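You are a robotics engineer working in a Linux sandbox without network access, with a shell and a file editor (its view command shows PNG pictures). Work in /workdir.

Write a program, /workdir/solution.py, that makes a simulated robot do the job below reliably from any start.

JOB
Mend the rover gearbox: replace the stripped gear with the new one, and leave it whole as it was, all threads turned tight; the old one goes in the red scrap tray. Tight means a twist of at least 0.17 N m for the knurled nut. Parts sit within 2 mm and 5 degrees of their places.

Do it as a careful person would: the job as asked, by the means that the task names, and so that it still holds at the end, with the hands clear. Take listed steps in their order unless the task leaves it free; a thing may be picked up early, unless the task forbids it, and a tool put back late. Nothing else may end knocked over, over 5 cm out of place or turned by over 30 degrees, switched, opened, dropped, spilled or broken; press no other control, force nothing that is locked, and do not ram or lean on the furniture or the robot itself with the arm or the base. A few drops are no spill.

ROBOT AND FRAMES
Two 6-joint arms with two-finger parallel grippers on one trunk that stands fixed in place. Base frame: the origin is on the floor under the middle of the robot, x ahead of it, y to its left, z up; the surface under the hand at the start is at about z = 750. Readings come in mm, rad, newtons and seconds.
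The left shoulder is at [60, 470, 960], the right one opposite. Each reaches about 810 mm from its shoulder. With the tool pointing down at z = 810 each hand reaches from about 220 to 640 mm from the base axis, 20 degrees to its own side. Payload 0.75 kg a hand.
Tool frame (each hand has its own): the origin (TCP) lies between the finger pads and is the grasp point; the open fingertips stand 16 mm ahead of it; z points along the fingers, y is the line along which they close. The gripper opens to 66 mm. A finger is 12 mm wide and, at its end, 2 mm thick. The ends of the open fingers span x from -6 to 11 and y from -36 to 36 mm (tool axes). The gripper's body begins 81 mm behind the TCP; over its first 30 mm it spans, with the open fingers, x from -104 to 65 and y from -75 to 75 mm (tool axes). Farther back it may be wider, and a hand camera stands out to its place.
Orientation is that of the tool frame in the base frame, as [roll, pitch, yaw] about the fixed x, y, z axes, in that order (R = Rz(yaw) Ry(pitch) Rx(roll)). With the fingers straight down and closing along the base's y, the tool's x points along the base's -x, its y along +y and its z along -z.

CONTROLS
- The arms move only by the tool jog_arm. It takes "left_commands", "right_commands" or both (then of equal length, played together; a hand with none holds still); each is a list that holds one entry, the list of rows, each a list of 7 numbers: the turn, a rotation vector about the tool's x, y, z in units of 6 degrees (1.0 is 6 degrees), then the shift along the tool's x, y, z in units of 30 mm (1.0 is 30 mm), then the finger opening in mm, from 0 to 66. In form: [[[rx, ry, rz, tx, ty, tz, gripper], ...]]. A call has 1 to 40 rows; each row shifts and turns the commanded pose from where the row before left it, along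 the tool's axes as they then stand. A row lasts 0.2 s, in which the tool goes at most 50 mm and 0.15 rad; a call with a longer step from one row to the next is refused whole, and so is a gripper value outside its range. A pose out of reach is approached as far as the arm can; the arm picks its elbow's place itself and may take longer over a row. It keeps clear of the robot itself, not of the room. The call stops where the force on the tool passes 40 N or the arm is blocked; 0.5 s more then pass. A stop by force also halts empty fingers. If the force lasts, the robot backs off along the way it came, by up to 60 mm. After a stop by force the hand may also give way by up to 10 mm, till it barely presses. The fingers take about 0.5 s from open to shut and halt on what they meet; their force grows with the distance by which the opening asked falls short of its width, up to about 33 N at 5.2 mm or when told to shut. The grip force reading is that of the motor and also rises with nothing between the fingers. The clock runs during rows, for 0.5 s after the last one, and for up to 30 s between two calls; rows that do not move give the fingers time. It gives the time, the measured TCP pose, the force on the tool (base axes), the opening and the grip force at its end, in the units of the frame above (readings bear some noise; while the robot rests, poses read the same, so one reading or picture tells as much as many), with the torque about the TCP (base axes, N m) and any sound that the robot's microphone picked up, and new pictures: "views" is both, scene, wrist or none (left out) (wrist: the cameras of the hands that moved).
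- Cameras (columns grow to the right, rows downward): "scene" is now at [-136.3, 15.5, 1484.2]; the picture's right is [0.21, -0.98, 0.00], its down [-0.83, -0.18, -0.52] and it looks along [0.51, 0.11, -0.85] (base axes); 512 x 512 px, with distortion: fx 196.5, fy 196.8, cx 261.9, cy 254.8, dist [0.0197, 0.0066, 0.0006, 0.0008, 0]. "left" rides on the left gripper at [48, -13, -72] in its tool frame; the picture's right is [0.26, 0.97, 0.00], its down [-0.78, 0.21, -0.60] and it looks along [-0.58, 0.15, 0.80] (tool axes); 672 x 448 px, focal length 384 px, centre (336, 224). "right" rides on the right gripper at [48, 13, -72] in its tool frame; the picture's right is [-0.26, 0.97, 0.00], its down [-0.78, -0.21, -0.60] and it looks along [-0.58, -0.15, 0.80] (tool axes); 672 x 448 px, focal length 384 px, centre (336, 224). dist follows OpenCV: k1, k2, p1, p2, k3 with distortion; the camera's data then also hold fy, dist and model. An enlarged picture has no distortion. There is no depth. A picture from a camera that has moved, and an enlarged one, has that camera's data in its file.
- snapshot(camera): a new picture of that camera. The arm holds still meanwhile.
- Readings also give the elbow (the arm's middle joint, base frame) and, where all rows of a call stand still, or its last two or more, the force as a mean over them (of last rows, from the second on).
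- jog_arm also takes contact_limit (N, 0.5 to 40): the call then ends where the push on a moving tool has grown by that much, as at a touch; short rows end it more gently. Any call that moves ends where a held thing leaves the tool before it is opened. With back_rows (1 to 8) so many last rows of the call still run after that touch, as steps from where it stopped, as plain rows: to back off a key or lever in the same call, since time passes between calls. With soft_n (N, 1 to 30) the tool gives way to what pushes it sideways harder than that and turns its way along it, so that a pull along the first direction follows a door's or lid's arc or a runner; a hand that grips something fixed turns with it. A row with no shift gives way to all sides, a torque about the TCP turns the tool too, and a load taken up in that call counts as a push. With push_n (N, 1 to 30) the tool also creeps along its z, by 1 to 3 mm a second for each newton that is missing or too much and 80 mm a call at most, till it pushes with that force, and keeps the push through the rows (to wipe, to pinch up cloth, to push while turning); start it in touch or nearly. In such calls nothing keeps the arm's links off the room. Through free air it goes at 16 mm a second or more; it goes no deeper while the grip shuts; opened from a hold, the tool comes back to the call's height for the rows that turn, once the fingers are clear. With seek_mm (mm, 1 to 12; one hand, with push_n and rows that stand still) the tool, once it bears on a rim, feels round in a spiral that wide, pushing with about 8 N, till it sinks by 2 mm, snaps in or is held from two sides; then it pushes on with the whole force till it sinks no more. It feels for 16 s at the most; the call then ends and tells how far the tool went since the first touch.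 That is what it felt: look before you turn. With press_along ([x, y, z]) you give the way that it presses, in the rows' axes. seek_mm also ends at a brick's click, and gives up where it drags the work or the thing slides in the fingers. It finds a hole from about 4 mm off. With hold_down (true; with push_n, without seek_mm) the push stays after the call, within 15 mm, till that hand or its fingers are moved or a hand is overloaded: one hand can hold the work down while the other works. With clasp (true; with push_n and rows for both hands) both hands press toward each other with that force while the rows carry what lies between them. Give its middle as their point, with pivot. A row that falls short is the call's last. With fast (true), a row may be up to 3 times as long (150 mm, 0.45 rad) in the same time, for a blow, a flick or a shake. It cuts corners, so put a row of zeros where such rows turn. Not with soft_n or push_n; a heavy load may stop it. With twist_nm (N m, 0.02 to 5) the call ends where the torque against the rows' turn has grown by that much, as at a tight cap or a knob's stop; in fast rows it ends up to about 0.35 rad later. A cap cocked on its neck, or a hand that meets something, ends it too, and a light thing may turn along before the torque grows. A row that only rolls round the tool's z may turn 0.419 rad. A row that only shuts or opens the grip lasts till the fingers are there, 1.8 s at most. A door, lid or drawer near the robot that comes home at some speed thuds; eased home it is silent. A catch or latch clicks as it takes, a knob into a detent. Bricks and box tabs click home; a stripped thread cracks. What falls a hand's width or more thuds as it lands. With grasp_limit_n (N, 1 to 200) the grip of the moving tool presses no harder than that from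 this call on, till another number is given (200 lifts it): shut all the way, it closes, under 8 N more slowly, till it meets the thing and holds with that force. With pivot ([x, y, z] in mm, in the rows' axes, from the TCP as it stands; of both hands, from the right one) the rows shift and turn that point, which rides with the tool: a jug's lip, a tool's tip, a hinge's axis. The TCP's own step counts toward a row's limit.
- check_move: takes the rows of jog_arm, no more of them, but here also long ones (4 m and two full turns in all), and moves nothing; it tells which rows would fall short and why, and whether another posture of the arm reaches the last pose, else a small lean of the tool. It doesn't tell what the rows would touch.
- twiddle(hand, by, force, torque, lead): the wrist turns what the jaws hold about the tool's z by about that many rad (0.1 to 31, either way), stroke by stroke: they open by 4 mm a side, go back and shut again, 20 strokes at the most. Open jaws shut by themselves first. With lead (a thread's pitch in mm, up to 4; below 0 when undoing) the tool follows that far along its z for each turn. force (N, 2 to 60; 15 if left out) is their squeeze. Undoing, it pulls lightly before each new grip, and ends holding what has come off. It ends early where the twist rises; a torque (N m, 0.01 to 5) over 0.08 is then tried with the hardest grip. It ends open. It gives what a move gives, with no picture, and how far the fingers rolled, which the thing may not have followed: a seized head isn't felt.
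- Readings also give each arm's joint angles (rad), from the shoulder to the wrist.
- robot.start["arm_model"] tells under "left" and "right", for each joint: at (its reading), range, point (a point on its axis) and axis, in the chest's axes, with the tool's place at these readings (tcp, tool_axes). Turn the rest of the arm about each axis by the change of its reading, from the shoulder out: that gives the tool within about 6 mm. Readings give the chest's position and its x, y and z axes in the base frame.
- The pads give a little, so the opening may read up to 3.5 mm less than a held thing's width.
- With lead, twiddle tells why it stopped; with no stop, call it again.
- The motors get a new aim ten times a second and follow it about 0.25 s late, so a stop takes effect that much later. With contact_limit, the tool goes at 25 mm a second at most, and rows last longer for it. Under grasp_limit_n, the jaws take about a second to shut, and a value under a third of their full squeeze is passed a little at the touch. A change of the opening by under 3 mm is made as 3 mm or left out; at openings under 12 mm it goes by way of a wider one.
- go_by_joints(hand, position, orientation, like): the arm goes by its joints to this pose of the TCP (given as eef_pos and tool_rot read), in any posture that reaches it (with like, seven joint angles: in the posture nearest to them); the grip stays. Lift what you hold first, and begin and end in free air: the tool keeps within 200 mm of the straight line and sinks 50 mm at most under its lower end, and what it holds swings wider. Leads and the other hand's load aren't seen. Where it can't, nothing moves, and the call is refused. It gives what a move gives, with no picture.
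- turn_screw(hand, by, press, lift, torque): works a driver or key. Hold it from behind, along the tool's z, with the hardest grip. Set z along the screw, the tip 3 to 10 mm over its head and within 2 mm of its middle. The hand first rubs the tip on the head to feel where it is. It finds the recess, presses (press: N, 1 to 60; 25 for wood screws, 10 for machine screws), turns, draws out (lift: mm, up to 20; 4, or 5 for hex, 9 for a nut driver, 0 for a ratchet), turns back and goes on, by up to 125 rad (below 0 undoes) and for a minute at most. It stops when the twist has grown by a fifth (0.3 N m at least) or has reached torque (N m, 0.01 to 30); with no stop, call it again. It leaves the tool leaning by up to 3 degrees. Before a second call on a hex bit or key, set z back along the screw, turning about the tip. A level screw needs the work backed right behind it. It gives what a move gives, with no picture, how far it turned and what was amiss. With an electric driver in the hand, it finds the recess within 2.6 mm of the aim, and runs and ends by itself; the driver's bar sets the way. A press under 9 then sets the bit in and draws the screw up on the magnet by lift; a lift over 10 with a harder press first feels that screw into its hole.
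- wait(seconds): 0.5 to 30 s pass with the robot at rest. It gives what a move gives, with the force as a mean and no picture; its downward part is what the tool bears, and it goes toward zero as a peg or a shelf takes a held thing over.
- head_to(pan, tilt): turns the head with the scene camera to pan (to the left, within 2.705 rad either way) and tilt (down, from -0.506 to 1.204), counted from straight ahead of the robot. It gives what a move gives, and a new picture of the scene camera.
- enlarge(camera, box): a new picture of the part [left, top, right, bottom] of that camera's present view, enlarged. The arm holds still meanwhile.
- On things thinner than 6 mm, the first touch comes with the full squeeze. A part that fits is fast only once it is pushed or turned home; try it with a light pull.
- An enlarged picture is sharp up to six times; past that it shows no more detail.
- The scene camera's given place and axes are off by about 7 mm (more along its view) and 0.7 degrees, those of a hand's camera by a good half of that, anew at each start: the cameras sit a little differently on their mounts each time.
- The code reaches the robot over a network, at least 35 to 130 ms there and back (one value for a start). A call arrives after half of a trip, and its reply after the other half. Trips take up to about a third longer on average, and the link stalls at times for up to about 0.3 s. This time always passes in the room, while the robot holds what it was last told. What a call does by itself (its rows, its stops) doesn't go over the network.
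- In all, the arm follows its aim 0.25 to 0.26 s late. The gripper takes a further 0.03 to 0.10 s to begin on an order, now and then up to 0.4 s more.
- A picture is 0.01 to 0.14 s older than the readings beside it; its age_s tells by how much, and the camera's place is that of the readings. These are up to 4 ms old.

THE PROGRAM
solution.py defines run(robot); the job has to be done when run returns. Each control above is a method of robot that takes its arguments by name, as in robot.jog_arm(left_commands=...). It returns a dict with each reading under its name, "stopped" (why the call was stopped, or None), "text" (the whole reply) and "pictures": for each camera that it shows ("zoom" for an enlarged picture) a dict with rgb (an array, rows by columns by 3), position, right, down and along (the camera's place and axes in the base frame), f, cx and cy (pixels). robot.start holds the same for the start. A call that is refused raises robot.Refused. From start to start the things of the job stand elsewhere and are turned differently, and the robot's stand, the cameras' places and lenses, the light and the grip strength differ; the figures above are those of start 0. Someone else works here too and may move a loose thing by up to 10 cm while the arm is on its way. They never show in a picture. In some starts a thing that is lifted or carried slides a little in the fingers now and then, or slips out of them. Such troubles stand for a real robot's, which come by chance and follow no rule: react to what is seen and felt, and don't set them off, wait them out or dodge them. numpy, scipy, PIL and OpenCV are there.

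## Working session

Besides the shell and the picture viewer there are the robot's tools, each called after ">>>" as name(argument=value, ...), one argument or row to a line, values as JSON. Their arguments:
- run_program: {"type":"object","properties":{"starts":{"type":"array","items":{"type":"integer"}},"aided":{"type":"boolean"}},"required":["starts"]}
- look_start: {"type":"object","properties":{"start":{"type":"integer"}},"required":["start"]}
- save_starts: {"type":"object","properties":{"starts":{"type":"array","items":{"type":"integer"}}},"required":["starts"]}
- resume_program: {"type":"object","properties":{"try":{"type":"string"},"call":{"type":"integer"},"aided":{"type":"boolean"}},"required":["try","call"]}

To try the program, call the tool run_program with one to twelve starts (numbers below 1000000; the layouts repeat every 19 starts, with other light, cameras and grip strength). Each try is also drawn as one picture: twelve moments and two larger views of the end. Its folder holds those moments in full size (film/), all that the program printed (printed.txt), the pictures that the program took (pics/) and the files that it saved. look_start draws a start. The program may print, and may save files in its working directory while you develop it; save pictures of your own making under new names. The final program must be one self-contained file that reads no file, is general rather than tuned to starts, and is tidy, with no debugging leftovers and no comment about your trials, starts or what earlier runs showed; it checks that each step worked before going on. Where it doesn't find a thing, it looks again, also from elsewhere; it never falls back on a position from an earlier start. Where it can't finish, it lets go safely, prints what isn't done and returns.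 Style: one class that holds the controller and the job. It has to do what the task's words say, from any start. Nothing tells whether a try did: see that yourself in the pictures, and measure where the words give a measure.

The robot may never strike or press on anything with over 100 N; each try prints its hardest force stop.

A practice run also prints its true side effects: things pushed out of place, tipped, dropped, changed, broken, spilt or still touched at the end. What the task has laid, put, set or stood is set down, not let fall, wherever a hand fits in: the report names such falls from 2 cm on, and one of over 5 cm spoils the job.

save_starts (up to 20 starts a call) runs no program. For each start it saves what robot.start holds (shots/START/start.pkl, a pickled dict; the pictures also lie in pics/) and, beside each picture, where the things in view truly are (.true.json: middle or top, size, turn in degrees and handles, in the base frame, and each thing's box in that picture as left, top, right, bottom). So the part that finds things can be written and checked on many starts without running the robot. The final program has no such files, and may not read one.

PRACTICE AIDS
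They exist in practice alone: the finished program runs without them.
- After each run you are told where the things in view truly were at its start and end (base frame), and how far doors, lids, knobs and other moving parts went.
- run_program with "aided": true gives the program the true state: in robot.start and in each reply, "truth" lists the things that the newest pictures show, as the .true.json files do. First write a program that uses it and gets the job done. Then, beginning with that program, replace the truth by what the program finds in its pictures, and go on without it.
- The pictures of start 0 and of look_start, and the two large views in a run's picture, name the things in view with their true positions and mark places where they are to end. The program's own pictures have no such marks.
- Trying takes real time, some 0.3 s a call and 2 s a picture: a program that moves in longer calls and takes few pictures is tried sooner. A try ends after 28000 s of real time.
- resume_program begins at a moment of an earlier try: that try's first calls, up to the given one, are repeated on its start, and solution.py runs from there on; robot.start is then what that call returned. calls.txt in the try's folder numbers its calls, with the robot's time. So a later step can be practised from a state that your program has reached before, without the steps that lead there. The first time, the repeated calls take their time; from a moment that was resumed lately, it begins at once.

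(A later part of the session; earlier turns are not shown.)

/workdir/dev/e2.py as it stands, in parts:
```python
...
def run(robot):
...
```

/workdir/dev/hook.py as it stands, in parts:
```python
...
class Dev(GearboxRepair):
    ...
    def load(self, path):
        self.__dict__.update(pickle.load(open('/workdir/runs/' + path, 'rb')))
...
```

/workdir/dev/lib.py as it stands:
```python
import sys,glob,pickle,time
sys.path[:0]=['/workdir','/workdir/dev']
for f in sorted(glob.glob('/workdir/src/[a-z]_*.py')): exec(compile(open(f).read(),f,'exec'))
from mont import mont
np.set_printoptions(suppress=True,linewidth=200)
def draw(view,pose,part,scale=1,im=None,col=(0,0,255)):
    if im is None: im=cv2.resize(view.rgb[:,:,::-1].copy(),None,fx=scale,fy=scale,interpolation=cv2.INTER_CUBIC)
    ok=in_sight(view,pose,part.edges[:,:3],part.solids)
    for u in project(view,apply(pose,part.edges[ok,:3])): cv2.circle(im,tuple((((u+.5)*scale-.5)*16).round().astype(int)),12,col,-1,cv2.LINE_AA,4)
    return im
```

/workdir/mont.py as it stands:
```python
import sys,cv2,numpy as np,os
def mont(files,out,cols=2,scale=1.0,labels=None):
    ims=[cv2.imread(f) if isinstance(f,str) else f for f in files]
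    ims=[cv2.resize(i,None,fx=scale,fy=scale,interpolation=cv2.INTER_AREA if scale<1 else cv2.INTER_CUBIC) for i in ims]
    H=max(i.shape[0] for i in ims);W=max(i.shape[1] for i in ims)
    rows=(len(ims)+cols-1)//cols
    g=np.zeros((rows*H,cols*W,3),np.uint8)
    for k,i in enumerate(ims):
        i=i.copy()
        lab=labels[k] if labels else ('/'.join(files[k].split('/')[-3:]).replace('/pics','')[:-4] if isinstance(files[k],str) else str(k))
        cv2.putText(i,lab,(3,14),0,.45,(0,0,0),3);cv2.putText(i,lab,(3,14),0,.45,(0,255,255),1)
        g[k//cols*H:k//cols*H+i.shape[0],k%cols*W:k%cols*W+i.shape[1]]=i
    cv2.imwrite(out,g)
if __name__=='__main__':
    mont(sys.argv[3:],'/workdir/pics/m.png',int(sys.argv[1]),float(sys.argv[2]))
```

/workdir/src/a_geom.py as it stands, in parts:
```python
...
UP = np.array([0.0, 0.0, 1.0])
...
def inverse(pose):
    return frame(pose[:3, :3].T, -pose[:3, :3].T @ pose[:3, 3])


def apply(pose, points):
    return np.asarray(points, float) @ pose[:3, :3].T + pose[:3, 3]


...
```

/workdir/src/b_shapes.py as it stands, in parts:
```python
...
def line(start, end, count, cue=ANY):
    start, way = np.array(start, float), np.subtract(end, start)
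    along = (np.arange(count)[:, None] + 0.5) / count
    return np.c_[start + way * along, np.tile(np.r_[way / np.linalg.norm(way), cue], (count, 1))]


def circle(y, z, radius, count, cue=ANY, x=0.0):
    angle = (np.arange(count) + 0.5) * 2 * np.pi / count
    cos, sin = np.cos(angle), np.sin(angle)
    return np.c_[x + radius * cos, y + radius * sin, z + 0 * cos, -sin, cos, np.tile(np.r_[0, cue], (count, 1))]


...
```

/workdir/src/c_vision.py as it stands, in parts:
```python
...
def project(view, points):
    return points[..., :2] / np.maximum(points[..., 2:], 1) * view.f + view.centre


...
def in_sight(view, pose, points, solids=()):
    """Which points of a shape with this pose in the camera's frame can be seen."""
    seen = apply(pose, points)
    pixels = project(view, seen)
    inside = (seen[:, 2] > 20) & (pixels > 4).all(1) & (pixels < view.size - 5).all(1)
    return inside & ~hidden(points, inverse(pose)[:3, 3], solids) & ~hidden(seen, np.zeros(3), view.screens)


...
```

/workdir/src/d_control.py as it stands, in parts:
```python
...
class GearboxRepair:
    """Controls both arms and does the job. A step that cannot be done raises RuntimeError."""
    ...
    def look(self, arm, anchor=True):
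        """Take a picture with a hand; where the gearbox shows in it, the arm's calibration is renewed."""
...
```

```bash
cd /workdir; cat > dev/tr.py <<'EOF'
import sys,re
t=open(sys.argv[1]+'/trace.txt').read().split('--- ')[1:];h=sys.argv[2];a,b=int(sys.argv[3]),int(sys.argv[4])
for c in t:
    n=int(c.split()[0])
    if a<=n<=b:
        d=dict(l.split(': ',1) for l in c.split('\n')[1:] if ': ' in l)
        if h+'_eef_pos' in d:
            q=eval(d[h+'_joint angles']);del q[2]
            extra={k:v for k,v in d.items() if not k.startswith(('left_','right_','chest','head','t')) and 'joints allow' not in k}
            print(n,d['t'],d[h+'_eef_pos'],[round(x*1000) for x in q],d[h+'_ft_force'],d[h+'_wrist_torque'][1:-1].split(',')[2],d[h+'_finger_gap'],extra or '')
        else: print(c.split('\n')[0])
EOF
python3 dev/tr.py runs/012_start17 left 158 191; python3 dev/tr.py runs/012_start2 left 57 72; for s in 3 17; do grep -E "stroke [6-9]|stroke 1[0-9]|pull|off|truth kn" runs/012_start$s/printed.txt | cut -c1-110 | grep -v -e "-90.0 0" | head -12; done
```

```text
158 252.9 [378.2, -11.9, 905.2] [988, 895, 661, 0, 1555, -538] [0.4, -0.4, 1.9]  0.04 65.8 
159 snapshot {'camera': 'left'}
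160 253.8 [379.0, -12.1, 876.7] [988, 911, 728, -2, 1477, -538] [0.3, 1.0, 1.3]  0.03 65.8 
161 254.8 [370.4, -6.3, 852.4] [993, 911, 810, -2, 1428, -539] [2.3, -2.6, 0.2]  0.06 65.8 
162 255.6 [369.1, -4.5, 851.3] [995, 911, 813, -2, 1436, -539] [0.1, -1.1, 0.3]  0.02 65.8 
163 256.4 [370.0, -6.3, 860.8] [995, 911, 782, -2, 1466, -539] [-3.6, 3.3, -0.2]  0.02 65.8 
164 257.1 [371.5, -8.9, 860.9] [995, 923, 757, -2, 1471, -539] [-3.8, 6.9, -1.2]  0.05 65.8 
165 257.9 [371.8, -9.7, 858.0] [995, 923, 766, -2, 1456, -539] [0.4, -0.9, 0.8]  0.01 65.8 
166 258.7 [370.0, -6.8, 850.0] [995, 923, 794, -2, 1440, -539] [2.8, -3.7, 0.5]  0.0 65.8 
167 259.5 [368.9, -5.3, 851.1] [995, 923, 791, -2, 1456, -539] [-1.1, 2.6, -1.6]  0.02 65.8 
168 260.2 [369.6, -7.9, 854.2] [995, 923, 780, 3, 1454, -550] [0.5, -1.1, -0.9]  0.05 65.8 
169 261.0 [369.9, -9.7, 854.3] [995, 923, 780, 5, 1447, -552] [3.0, -4.0, -0.9]  0.06 65.8 
170 261.8 [369.8, -9.2, 858.0] [995, 916, 780, 5, 1454, -552] [3.4, -5.7, -1.5]  0.01 65.8 
171 262.6 [369.8, -8.9, 857.8] [995, 916, 782, 5, 1452, -555] [4.1, -5.5, -1.4]  0.02 65.8 
172 263.3 [370.0, -8.2, 857.7] [995, 916, 784, 3, 1452, -555] [4.1, -6.7, -0.4]  0.03 65.8 
173 264.1 [371.1, -7.4, 857.8] [991, 915, 784, 3, 1452, -557] [3.4, -5.5, 0.1]  0.09 65.8 
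174 264.9 [371.3, -7.1, 858.0] [991, 915, 784, 3, 1454, -557] [0.7, -1.9, -1.3]  0.03 65.8 
175 snapshot {'camera': 'left'}
176 265.9 [371.2, -6.8, 856.1] [991, 913, 794, 3, 1445, -557] [4.0, -7.3, -0.9]  -0.01 65.8 
177 266.7 [371.3, -6.9, 856.3] [991, 911, 796, 3, 1443, -557] [1.3, -1.0, -0.6]  0.02 65.8 
178 267.4 [371.4, -7.1, 856.5] [991, 911, 796, 3, 1442, -557] [1.0, -2.7, -0.8]  0.0 65.8 
179 268.2 [371.9, -7.6, 856.3] [991, 911, 796, 3, 1436, -557] [2.9, -3.5, -0.4]  0.0 65.8 
180 269.0 [371.9, -7.7, 855.0] [991, 911, 801, 3, 1431, -557] [3.3, -4.7, 0.4]  -0.05 65.8 
181 269.8 [370.8, -6.2, 850.7] [991, 911, 815, 3, 1422, -557] [4.4, -5.4, -1.3]  -0.02 65.8 
182 270.5 [369.7, -4.8, 850.8] [991, 911, 815, 3, 1429, -557] [0.9, -0.1, -1.6]  0.0 65.8 
183 271.3 [371.8, -7.6, 860.6] [991, 911, 782, 3, 1452, -557] [-1.2, 3.2, -1.3]  -0.06 65.8 
184 272.1 [372.3, -9.4, 859.6] [991, 911, 787, 3, 1438, -555] [2.1, -3.4, 0.8]  -0.04 65.8 
185 272.9 [369.2, -6.9, 848.0] [995, 909, 826, 3, 1410, -553] [3.8, -6.2, -0.2]  -0.03 65.8 
186 273.6 [368.0, -5.4, 850.0] [995, 909, 820, 3, 1428, -553] [0.8, 0.7, -0.1]  0.01 65.8 
187 274.4 [369.3, -7.3, 857.3] [995, 909, 794, 3, 1447, -553] [-1.3, 2.2, -1.1]  0.02 65.8 
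188 275.2 [370.3, -8.8, 859.9] [995, 909, 787, 3, 1449, -553] [-2.3, 3.5, -0.3]  0.02 65.8 
189 276.0 [371.4, -10.1, 857.4] [995, 909, 796, 3, 1429, -555] [2.3, -3.2, 0.0]  0.06 65.8 
190 276.7 [369.9, -5.0, 845.3] [991, 909, 838, 3, 1401, -557] [4.5, -5.5, -1.2]  0.06 65.8 
191 278.4 [370.2, -4.0, 844.4] [990, 909, 841, 5, 1403, -559] [-0.2, 0.2, 0.4]  0.05 50.8 
57 96.6 [465.8, 114.9, 866.2] [705, 730, 1107, 37, 1281, 12] [-1.8, 0.4, 0.2]  0.05 34.8 
58 97.4 [464.4, 115.8, 868.6] [705, 730, 1098, 37, 1300, -16] [-2.1, 2.4, -0.3]  0.03 34.8 
59 98.2 [467.7, 114.6, 873.0] [707, 728, 1084, 31, 1304, -23] [-2.2, 1.7, -1.0]  0.03 34.8 
60 99.0 [469.1, 113.6, 877.7] [707, 728, 1068, 31, 1316, -23] [-3.2, 2.4, -0.6]  0.05 34.8 
61 99.8 [470.6, 112.0, 878.5] [707, 728, 1065, 31, 1309, -24] [2.0, -0.6, 0.6]  0.03 34.8 
62 100.5 [467.6, 114.5, 869.2] [707, 730, 1096, 31, 1286, -24] [3.4, -3.2, 0.0]  0.0 34.8 
63 101.3 [465.5, 116.2, 869.1] [707, 728, 1098, 30, 1299, -24] [2.0, -2.5, -1.0]  0.02 34.8 
64 102.1 [467.6, 114.5, 878.8] [707, 728, 1066, 30, 1326, -24] [-0.5, 1.3, -1.5]  0.01 34.8 
65 102.9 [468.4, 113.7, 880.1] [707, 728, 1061, 30, 1326, -24] [-2.2, 2.4, -1.4]  0.0 34.8 
66 103.7 [469.6, 112.2, 876.9] [707, 728, 1072, 31, 1304, -24] [2.7, -3.1, -0.6]  0.04 34.8 
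67 104.5 [467.5, 114.0, 870.3] [707, 728, 1094, 31, 1288, -24] [3.8, -3.3, -1.0]  0.1 34.8 
68 105.2 [466.1, 115.2, 870.4] [707, 726, 1096, 31, 1297, -24] [2.9, -1.6, -1.5]  0.06 34.8 
69 106.0 [466.8, 114.1, 876.9] [707, 726, 1075, 31, 1318, -24] [-0.4, 1.6, -1.7]  0.01 34.8 
70 106.8 [467.4, 113.5, 877.9] [707, 726, 1072, 31, 1318, -24] [-1.7, 2.0, -1.4]  0.02 34.8 
71 107.6 [467.9, 112.9, 878.4] [707, 726, 1070, 31, 1316, -24] [-0.7, 1.5, -0.6]  0.03 34.8 
72 108.4 [469.2, 111.2, 878.6] [709, 726, 1070, 31, 1307, -24] [0.2, 0.5, 0.6]  -0.01 34.8 
30 stroke 6 l [ -0.4  71.8 115.3] tilt [ 0.4 -0.2] yaw 121.1 gap 24.4 F [0.2, 0.3, 3.4] [0.05, 0.0, -0.07] lag
48 stroke 7 l [ -0.4  72.  123.5] tilt [-0.3  0.1] yaw 120.7 gap 23.8 F [3.5, -4.2, -0.5] [-0.02, 0.06, -0.03]
    truth knurled nut [420.0, 167.0, 862.0] 166.0 0
51   pull l [ -3.8  76.2 135.7] tilt [-1.2  0.9] yaw 121.2 gap 23.2 F [0.2, -0.5, -2.2] [-0.04, 0.0, -0.03] la
54 stroke 8 l [ -0.5  72.6 130.8] tilt [ 0.2 -0.2] yaw 120.6 gap 24.1 F [-0.5, -0.5, 0.5] [-0.04, -0.06, -0.07
    truth knurled nut [420.0, 167.0, 862.0] 168.0 0
57   pull l [ -3.7  76.6 134.9] tilt [-1.3  1.1] yaw 121.4 gap 23.2 F [-0.4, -0.1, -1.8] [-0.02, 0.03, -0.08] 
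60 stroke 9 l [ -0.2  72.4 130.9] tilt [ 0.2 -0.2] yaw 120.5 gap 23.8 F [0.8, -1.3, 2.6] [0.04, -0.04, -0.07] 
    truth knurled nut [420.0, 167.0, 862.0] 135.0 0
63   pull l [ -3.7  76.6 135.2] tilt [-1.4  1.1] yaw 121.4 gap 23.2 F [0.1, -0.3, -2.2] [-0.02, -0.03, 0.01] l
66 stroke 10 l [ -6.2  61.6 130.8] tilt [ 0.2 -1.1] yaw 75.1 gap 22.1 F [2.3, -1.8, -0.2] [0.01, -0.01, 0.06] 
    truth knurled nut [420.0, 167.0, 862.0] 145.0 3
49 stroke 6 l [ -0.1  70.3 117. ] tilt [-0.3  0.5] yaw 108.5 gap 23.8 F [-2.4, 6.0, 0.4] [0.01, 0.07, -0.03] l
57 stroke 7 l [  0.4  72.5 125.1] tilt [ 0.2 -0.8] yaw 108.0 gap 24.1 F [2.5, -4.9, 1.1] [0.03, 0.01, -0.07] l
    truth knurled nut [370.0, 67.0, 862.0] 27.0 0
60   pull l [  0.2  74.5 138.1] tilt [-0.1  0. ] yaw 109.1 gap 23.4 F [-0.1, -0.5, -2.1] [-0.04, 0.01, -0.05] 
63 stroke 8 l [-11.2  63.1 129.6] tilt [ 0.3 -1.7] yaw 60.2 gap 23.4 F [-0.9, -0.1, -0.3] [0.0, 0.02, 0.08] la
    truth knurled nut [370.0, 67.0, 862.0] 30.0 0
66   pull l [-14.4  64.9 136.6] tilt [-0.6 -0.8] yaw 59.5 gap 0.0 F [0.8, -0.8, -1.7] [-0.06, 0.02, 0.06] lag 
67 off l [-13.7  64.1 145.3] tilt [-0.5 -0.9] yaw 59.5 gap 0.0 F [0.2, -0.5, -1.2] [-0.05, 0.03, 0.01] lag [0.
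    truth knurled nut [370.0, 67.0, 862.0] -3.0 0
    truth knurled nut [370.0, 67.0, 862.0] -3.0 0
117 stroke 6 r [  2.3 -71.7 122.3] tilt [0.2 0.3] yaw -144.2 gap 23.8 F [-1.5, -0.8, 1.0] [-0.01, 0.06, -0.04]
135 stroke 7 r [  0.3 -73.3 124.8] tilt [-0.  -0.1] yaw -144.1 gap 24.1 F [1.0, 1.3, -0.9] [0.02, 0.02, -0.03]
```

```bash
cd /workdir; cat > dev/vm.py <<'EOF'
import sys,pickle,cv2
sys.path[:0]=['/workdir']
from mont import mont
ims=[];lab=[]
for a in sys.argv[3:]:
    if not a.isdigit(): run=a;continue
    r=pickle.load(open(f'/workdir/runs/{run}/v{int(a):04d}.pkl','rb'))['reply'];ims.append(list(r['pictures'].values())[-1]['rgb'][:,:,::-1].copy());lab.append(run[4:]+' '+a)
mont(ims,'/workdir/pics/m.png',int(sys.argv[1]),float(sys.argv[2]),lab)
EOF
ls runs/012_start3/v*.pkl | sed 's/.*v0//;s/.pkl//' | xargs; python3 dev/vm.py 3 1 012_start3 177 180 186 190 192 194 196 198 200
```

```text
003 004 005 007 009 011 015 049 055 061 067 072 074 078 080 083 099 138 144 149 151 155 157 160 167 177 180 182 186 188 190 192 194 196 198 200
```

View /workdir/pics/m.png

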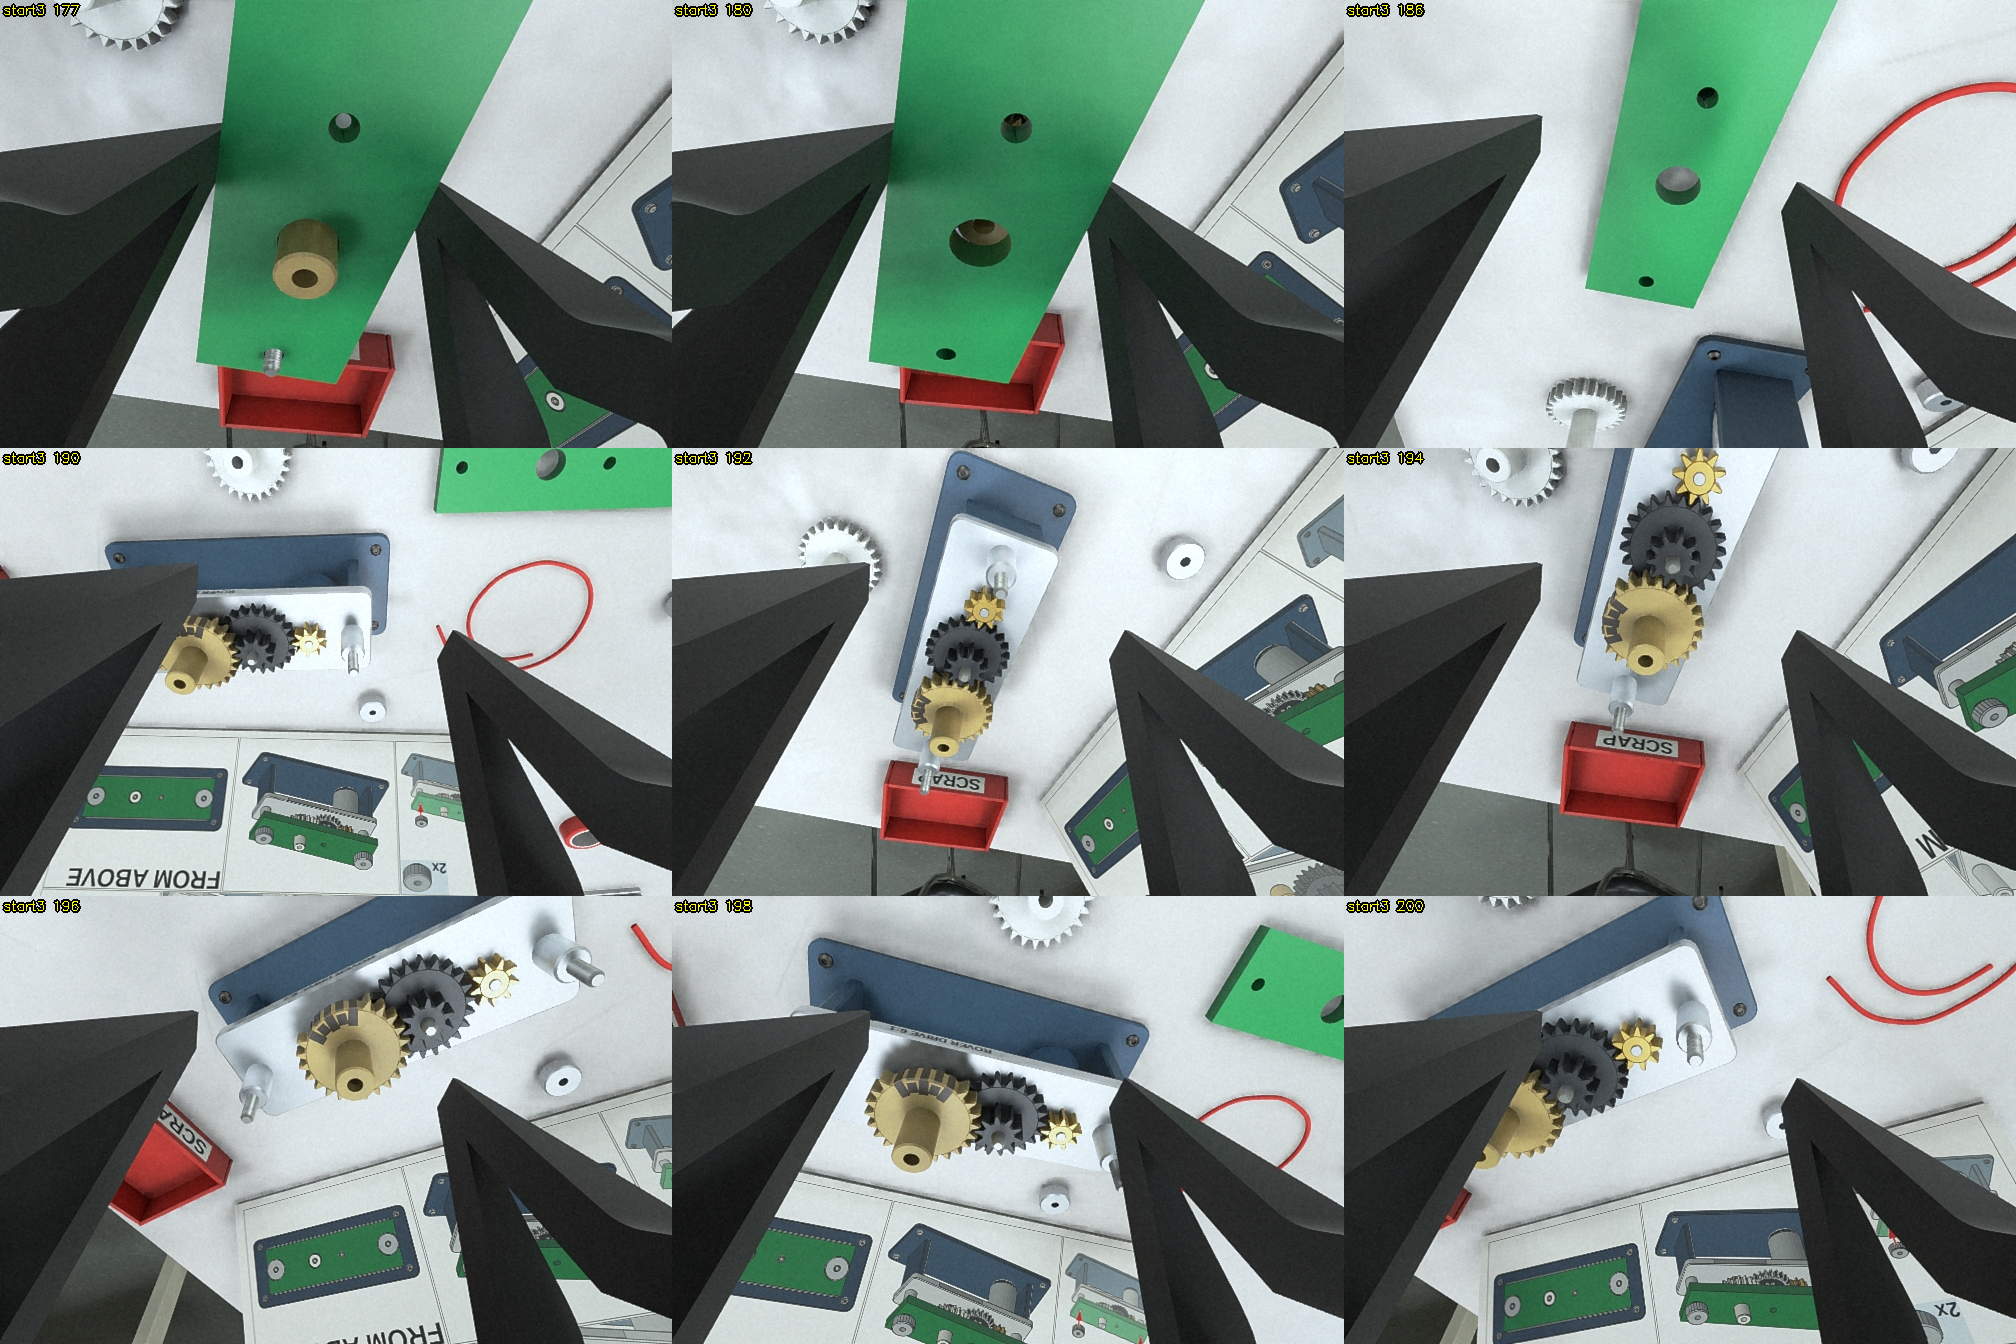

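```bash
cd /workdir; cat >> dev/lib.py <<'EOF'
def load(run,n):
    d=pickle.load(open(f'/workdir/runs/{run}/v{n:04d}.pkl','rb'));j=GearboxRepair.__new__(GearboxRepair);j.__dict__.update(d['state']);j.note=lambda *a:None
    name,pic=list(d['reply']['pictures'].items())[-1];j.robot=SimpleNamespace(snapshot=lambda **k:d['reply'],enlarge=lambda **k:d['reply'])
    return j,({a.name:a for a in j.arms}.get(name)),pic
EOF
cat > dev/c5.py <<'EOF'
from lib import *
ims=[];pl=[]
for n in (190,192,194,196,198,200):
    j,a,pic=load('012_start3',n);v=j.look(a);v.camera=a.sights[-1].camera
    T=inverse(v.camera)
    for y in (72,-72):
        u=project(v,apply(T,[0,y,95]))
        if in_sight(v,T,np.array([[0,y,100.]]))[0]:
            # side elevation through the axis, square to the line of sight
            d=v.camera[:2,3]-(0,y);d/=np.linalg.norm(d);s=np.array([-d[1],d[0],0])
            P=np.array([0,y,0])+np.arange(-15,15,.1)[None,:,None]*s+np.arange(120,55,-.1)[:,None,None]*UP
            im=cv2.remap(v.rgb[:,:,::-1].copy(),project(v,apply(T,P)).astype(np.float32),None,cv2.INTER_CUBIC)
            for z in (110,105,100,90,65): cv2.line(im,(0,(120-z)*10),(60,(120-z)*10),(0,0,255));cv2.putText(im,str(z),(0,(120-z)*10),0,.5,(0,0,255))
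            ims.append(im)
    if n in (194,196,198):
        for z in (87,):
            P=np.dstack([*np.meshgrid(np.arange(-30,30,.12),np.arange(-50,60,.12),indexing='ij'),np.full((500,917),z)])
            im=cv2.remap(v.rgb[:,:,::-1].copy(),project(v,apply(T,P)).astype(np.float32),None,cv2.INTER_CUBIC)
            im=(np.sqrt(im/255)*255).astype(np.uint8)
            for y,r in ((-20,25.5),(15,13),(15,3),(-20,8)): cv2.circle(im,(int((y+50)/.12),250),int(r/.12),(0,0,255))
            pl.append(im)
mont(ims[:7],'pics/m.png',7,.9);mont(pl,'pics/m2.png',2,1)
EOF
python3 dev/c5.py
```

```text
(no output)
```

View /workdir/pics/m.png

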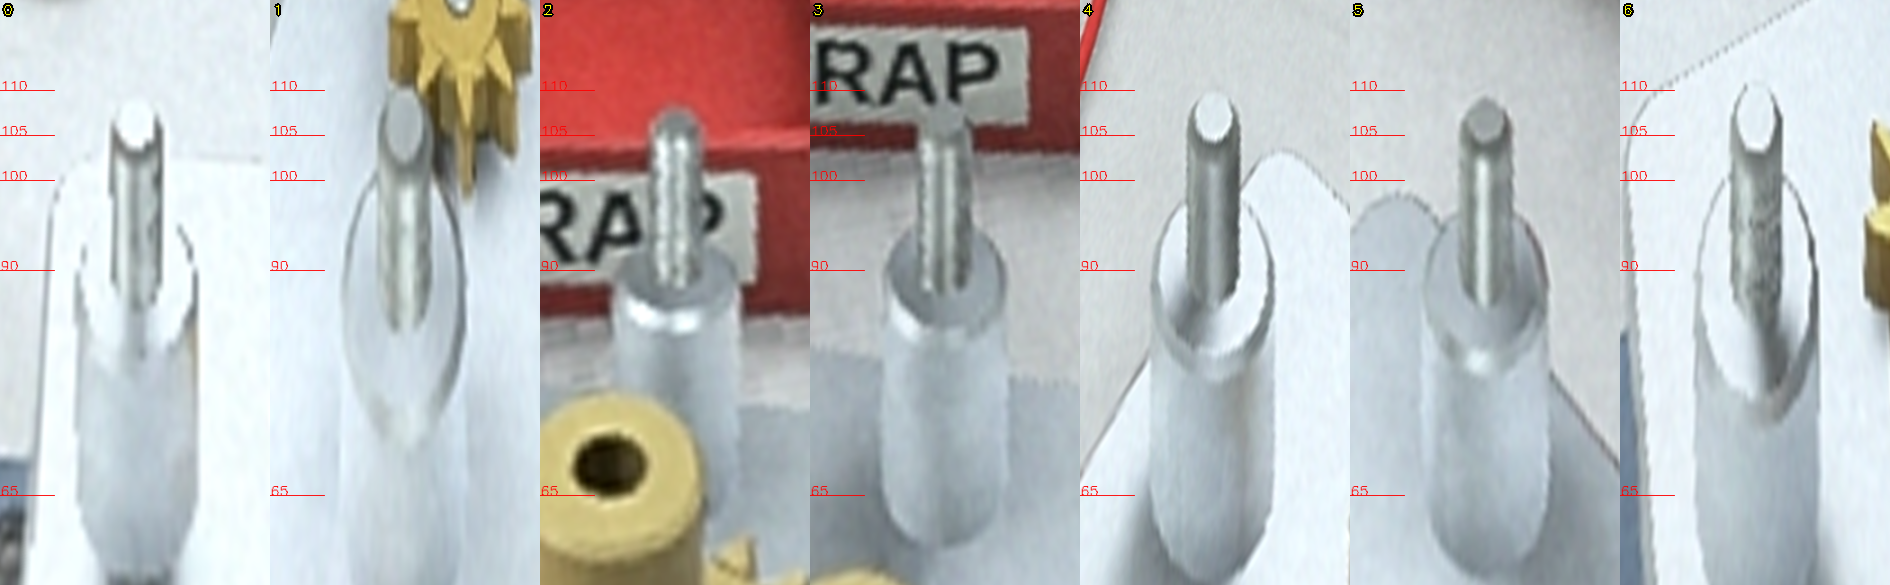

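View /workdir/pics/m2.png

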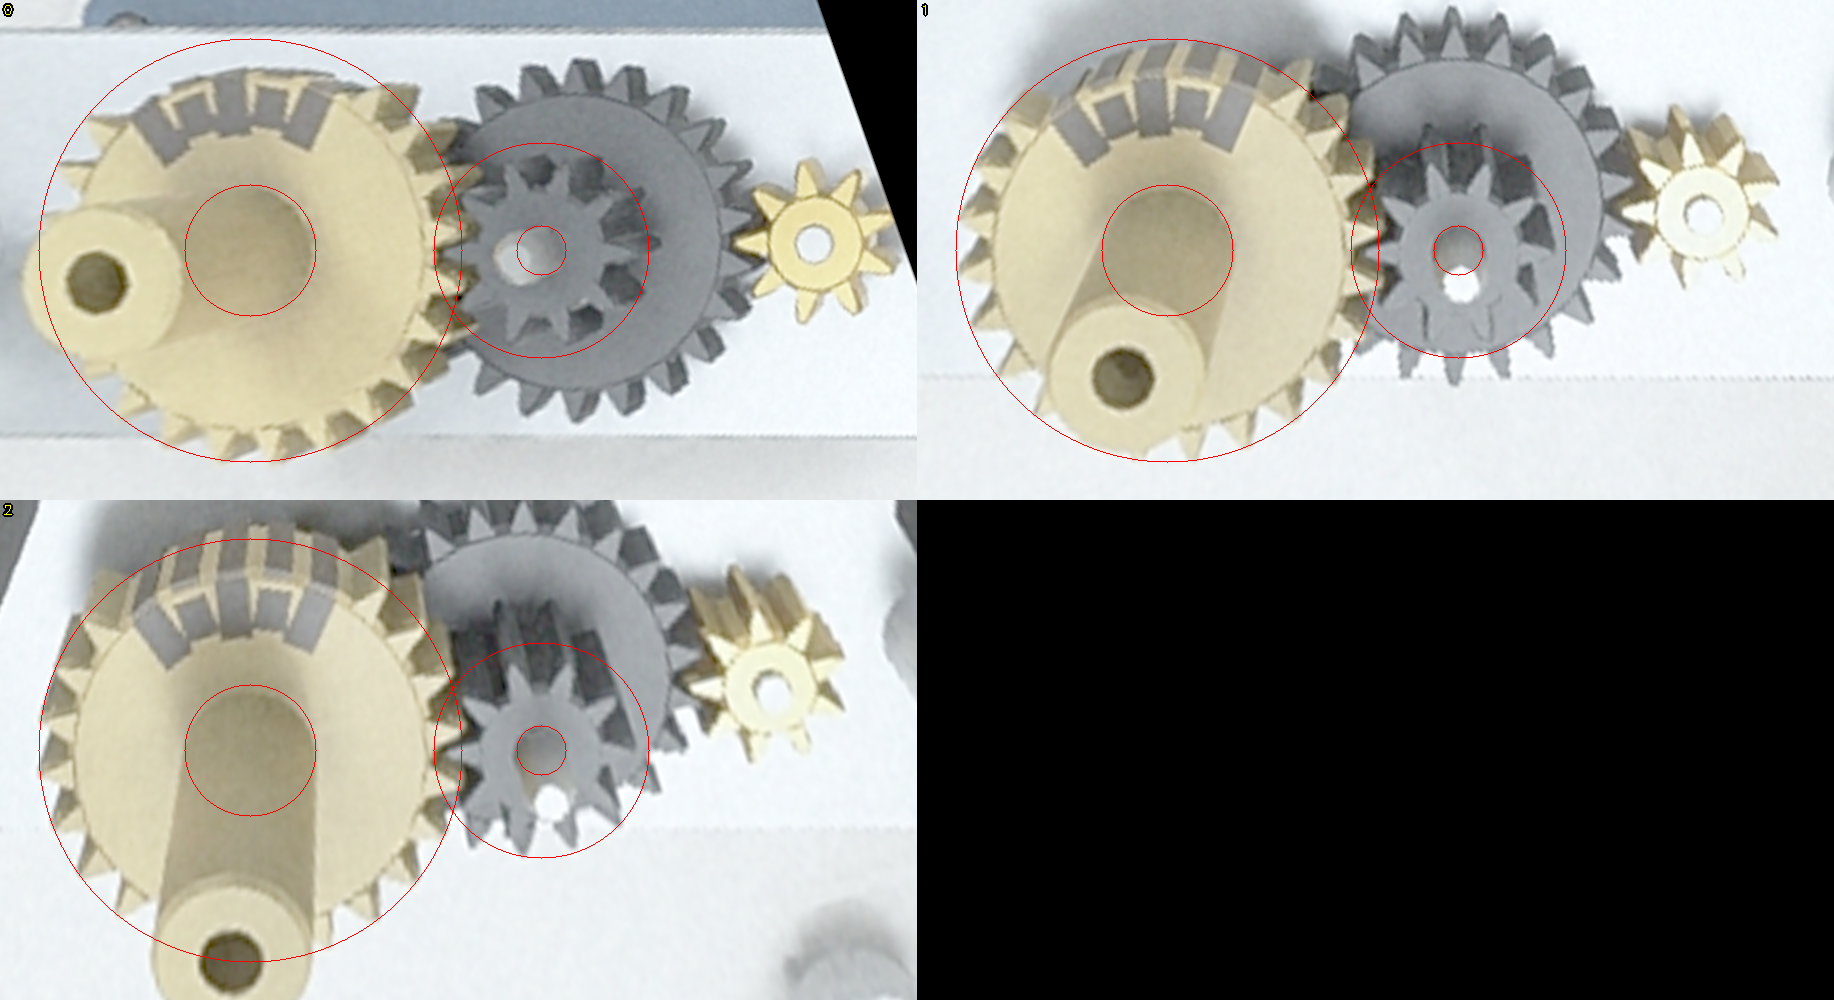

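```bash
cd /workdir && ls -la . src dev runs && wc -l src/* dev/* && cat mk.sh
```

```text
.:
total 84
drwxr-xr-x  8 agent agent  4096 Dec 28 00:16 .
drwxr-xr-x 22 root  root   4096 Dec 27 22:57 ..
drwxr-xr-x  2 agent agent  4096 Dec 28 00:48 dev
-rwxr-xr-x  1 agent agent   200 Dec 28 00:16 mk.sh
-rw-r--r--  1 agent agent   897 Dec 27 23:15 mont.py
drwxr-xr-x  2 agent agent  4096 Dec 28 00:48 pics
drwxr-xr-x 37 agent agent  4096 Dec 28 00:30 runs
drwxr-xr-x 21 agent agent  4096 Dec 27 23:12 shots
-rw-r--r--  1 agent agent 39546 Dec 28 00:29 solution.py
drwxr-xr-x  2 agent agent  4096 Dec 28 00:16 src
drwxr-xr-x  3 agent agent  4096 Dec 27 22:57 start0
-rw-r--r--  1 agent agent   440 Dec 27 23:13 tab.py

dev:
total 1536
drwxr-xr-x 2 agent agent    4096 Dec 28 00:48 .
drwxr-xr-x 8 agent agent    4096 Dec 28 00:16 ..
-rw-r--r-- 1 agent agent    1581 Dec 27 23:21 base0.py
-rw-r--r-- 1 agent agent     601 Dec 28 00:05 c1.py
-rw-r--r-- 1 agent agent     820 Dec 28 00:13 c2.py
-rw-r--r-- 1 agent agent     995 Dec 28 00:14 c3.py
-rw-r--r-- 1 agent agent     949 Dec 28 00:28 c4.py
-rw-r--r-- 1 agent agent    1369 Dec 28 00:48 c5.py
-rw-r--r-- 1 agent agent     497 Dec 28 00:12 d1.py
-rw-r--r-- 1 agent agent     897 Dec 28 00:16 e1.py
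-rw-r--r-- 1 agent agent    4748 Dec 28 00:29 e2.py
-rw-r--r-- 1 agent agent    2621 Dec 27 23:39 exp1.py
-rw-r--r-- 1 agent agent    2053 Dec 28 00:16 hook.py
-rw-r--r-- 1 agent agent     454 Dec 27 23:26 kin.py
-rw-r--r-- 1 agent agent     990 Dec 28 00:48 lib.py
-rw-r--r-- 1 agent agent     327 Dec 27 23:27 lm.py
-rw-r--r-- 1 agent agent   18284 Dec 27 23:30 poses1.pkl
-rw-r--r-- 1 agent agent 1426298 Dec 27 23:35 poses2.pkl
-rw-r--r-- 1 agent agent    1368 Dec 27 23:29 t1.py
-rw-r--r-- 1 agent agent     517 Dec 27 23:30 t2.py
-rw-r--r-- 1 agent agent    1521 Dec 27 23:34 t3.py
-rw-r--r-- 1 agent agent    3412 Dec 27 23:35 t4.py
-rw-r--r-- 1 agent agent    1844 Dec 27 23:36 t5.py
-rw-r--r-- 1 agent agent    1409 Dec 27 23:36 t6.py
-rw-r--r-- 1 agent agent    4372 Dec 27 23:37 t7.py
-rw-r--r-- 1 agent agent     658 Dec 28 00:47 tr.py
-rw-r--r-- 1 agent agent    7061 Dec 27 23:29 vis0.py
-rw-r--r-- 1 agent agent    3569 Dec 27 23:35 vis1.py
-rw-r--r-- 1 agent agent     393 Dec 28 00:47 vm.py

runs:
total 148
drwxr-xr-x 37 agent agent 4096 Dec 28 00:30 .
drwxr-xr-x  8 agent agent 4096 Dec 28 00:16 ..
drwxr-xr-x  3 agent agent 4096 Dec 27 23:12 002_start1
drwxr-xr-x  4 agent agent 4096 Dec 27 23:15 003_start0
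drwxr-xr-x  4 agent agent 4096 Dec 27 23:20 004_start0
drwxr-xr-x  4 agent agent 4096 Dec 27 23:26 005_start1
drwxr-xr-x  4 agent agent 4096 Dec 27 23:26 005_start4
drwxr-xr-x  4 agent agent 4096 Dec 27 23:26 005_start8
drwxr-xr-x  4 agent agent 4096 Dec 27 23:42 006_start0
drwxr-xr-x  4 agent agent 4096 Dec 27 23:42 006_start11
drwxr-xr-x  4 agent agent 4096 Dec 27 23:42 006_start5
drwxr-xr-x  4 agent agent 4096 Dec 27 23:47 007_start0
drwxr-xr-x  4 agent agent 4096 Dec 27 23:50 008_start0
drwxr-xr-x  4 agent agent 4096 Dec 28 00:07 009_start19
drwxr-xr-x  4 agent agent 4096 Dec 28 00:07 009_start20
drwxr-xr-x  4 agent agent 4096 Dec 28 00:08 009_start21
drwxr-xr-x  4 agent agent 4096 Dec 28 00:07 009_start22
drwxr-xr-x  4 agent agent 4096 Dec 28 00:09 009_start23
drwxr-xr-x  4 agent agent 4096 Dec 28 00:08 009_start24
drwxr-xr-x  4 agent agent 4096 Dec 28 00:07 009_start25
drwxr-xr-x  4 agent agent 4096 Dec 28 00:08 009_start26
drwxr-xr-x  4 agent agent 4096 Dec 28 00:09 009_start27
drwxr-xr-x  4 agent agent 4096 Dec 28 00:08 009_start28
drwxr-xr-x  4 agent agent 4096 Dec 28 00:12 010_start29
drwxr-xr-x  4 agent agent 4096 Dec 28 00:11 010_start30
drwxr-xr-x  4 agent agent 4096 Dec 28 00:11 010_start31
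drwxr-xr-x  4 agent agent 4096 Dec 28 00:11 010_start32
drwxr-xr-x  4 agent agent 4096 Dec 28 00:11 010_start33
drwxr-xr-x  4 agent agent 4096 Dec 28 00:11 010_start34
drwxr-xr-x  4 agent agent 4096 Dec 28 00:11 010_start35
drwxr-xr-x  4 agent agent 4096 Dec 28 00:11 010_start36
drwxr-xr-x  4 agent agent 4096 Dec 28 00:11 010_start37
drwxr-xr-x  4 agent agent 4096 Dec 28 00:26 011_start3
drwxr-xr-x  4 agent agent 4096 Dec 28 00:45 012_start17
drwxr-xr-x  4 agent agent 4096 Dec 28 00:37 012_start2
drwxr-xr-x  4 agent agent 4096 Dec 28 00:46 012_start3
drwxr-xr-x  4 agent agent 4096 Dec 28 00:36 012_start7

src:
total 52
drwxr-xr-x 2 agent agent  4096 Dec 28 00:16 .
drwxr-xr-x 8 agent agent  4096 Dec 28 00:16 ..
-rw-r--r-- 1 agent agent  4998 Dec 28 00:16 a_geom.py
-rw-r--r-- 1 agent agent  4942 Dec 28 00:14 b_shapes.py
-rw-r--r-- 1 agent agent  9087 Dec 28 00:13 c_vision.py
-rw-r--r-- 1 agent agent 13718 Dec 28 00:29 d_control.py
    145 src/a_geom.py
    115 src/b_shapes.py
    155 src/c_vision.py
    252 src/d_control.py
     31 dev/base0.py
     11 dev/c1.py
     15 dev/c2.py
     17 dev/c3.py
     15 dev/c4.py
     22 dev/c5.py
      9 dev/d1.py
     17 dev/e1.py
     66 dev/e2.py
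     48 dev/exp1.py
     33 dev/hook.py
     11 dev/kin.py
     14 dev/lib.py
      7 dev/lm.py
     40 dev/poses1.pkl
   5225 dev/poses2.pkl
     23 dev/t1.py
     12 dev/t2.py
     28 dev/t3.py
     46 dev/t4.py
     28 dev/t5.py
     31 dev/t6.py
     70 dev/t7.py
     11 dev/tr.py
    127 dev/vis0.py
     58 dev/vis1.py
      8 dev/vm.py
   6690 total
#!/bin/bash
cd /workdir; if [ -n "$1" ]; then cat src/[a-z]_*.py dev/hook.py $1 > solution.py; else cat src/[a-z]_*.py > solution.py; fi; python3 -c "import ast;ast.parse(open('solution.py').read())"
```

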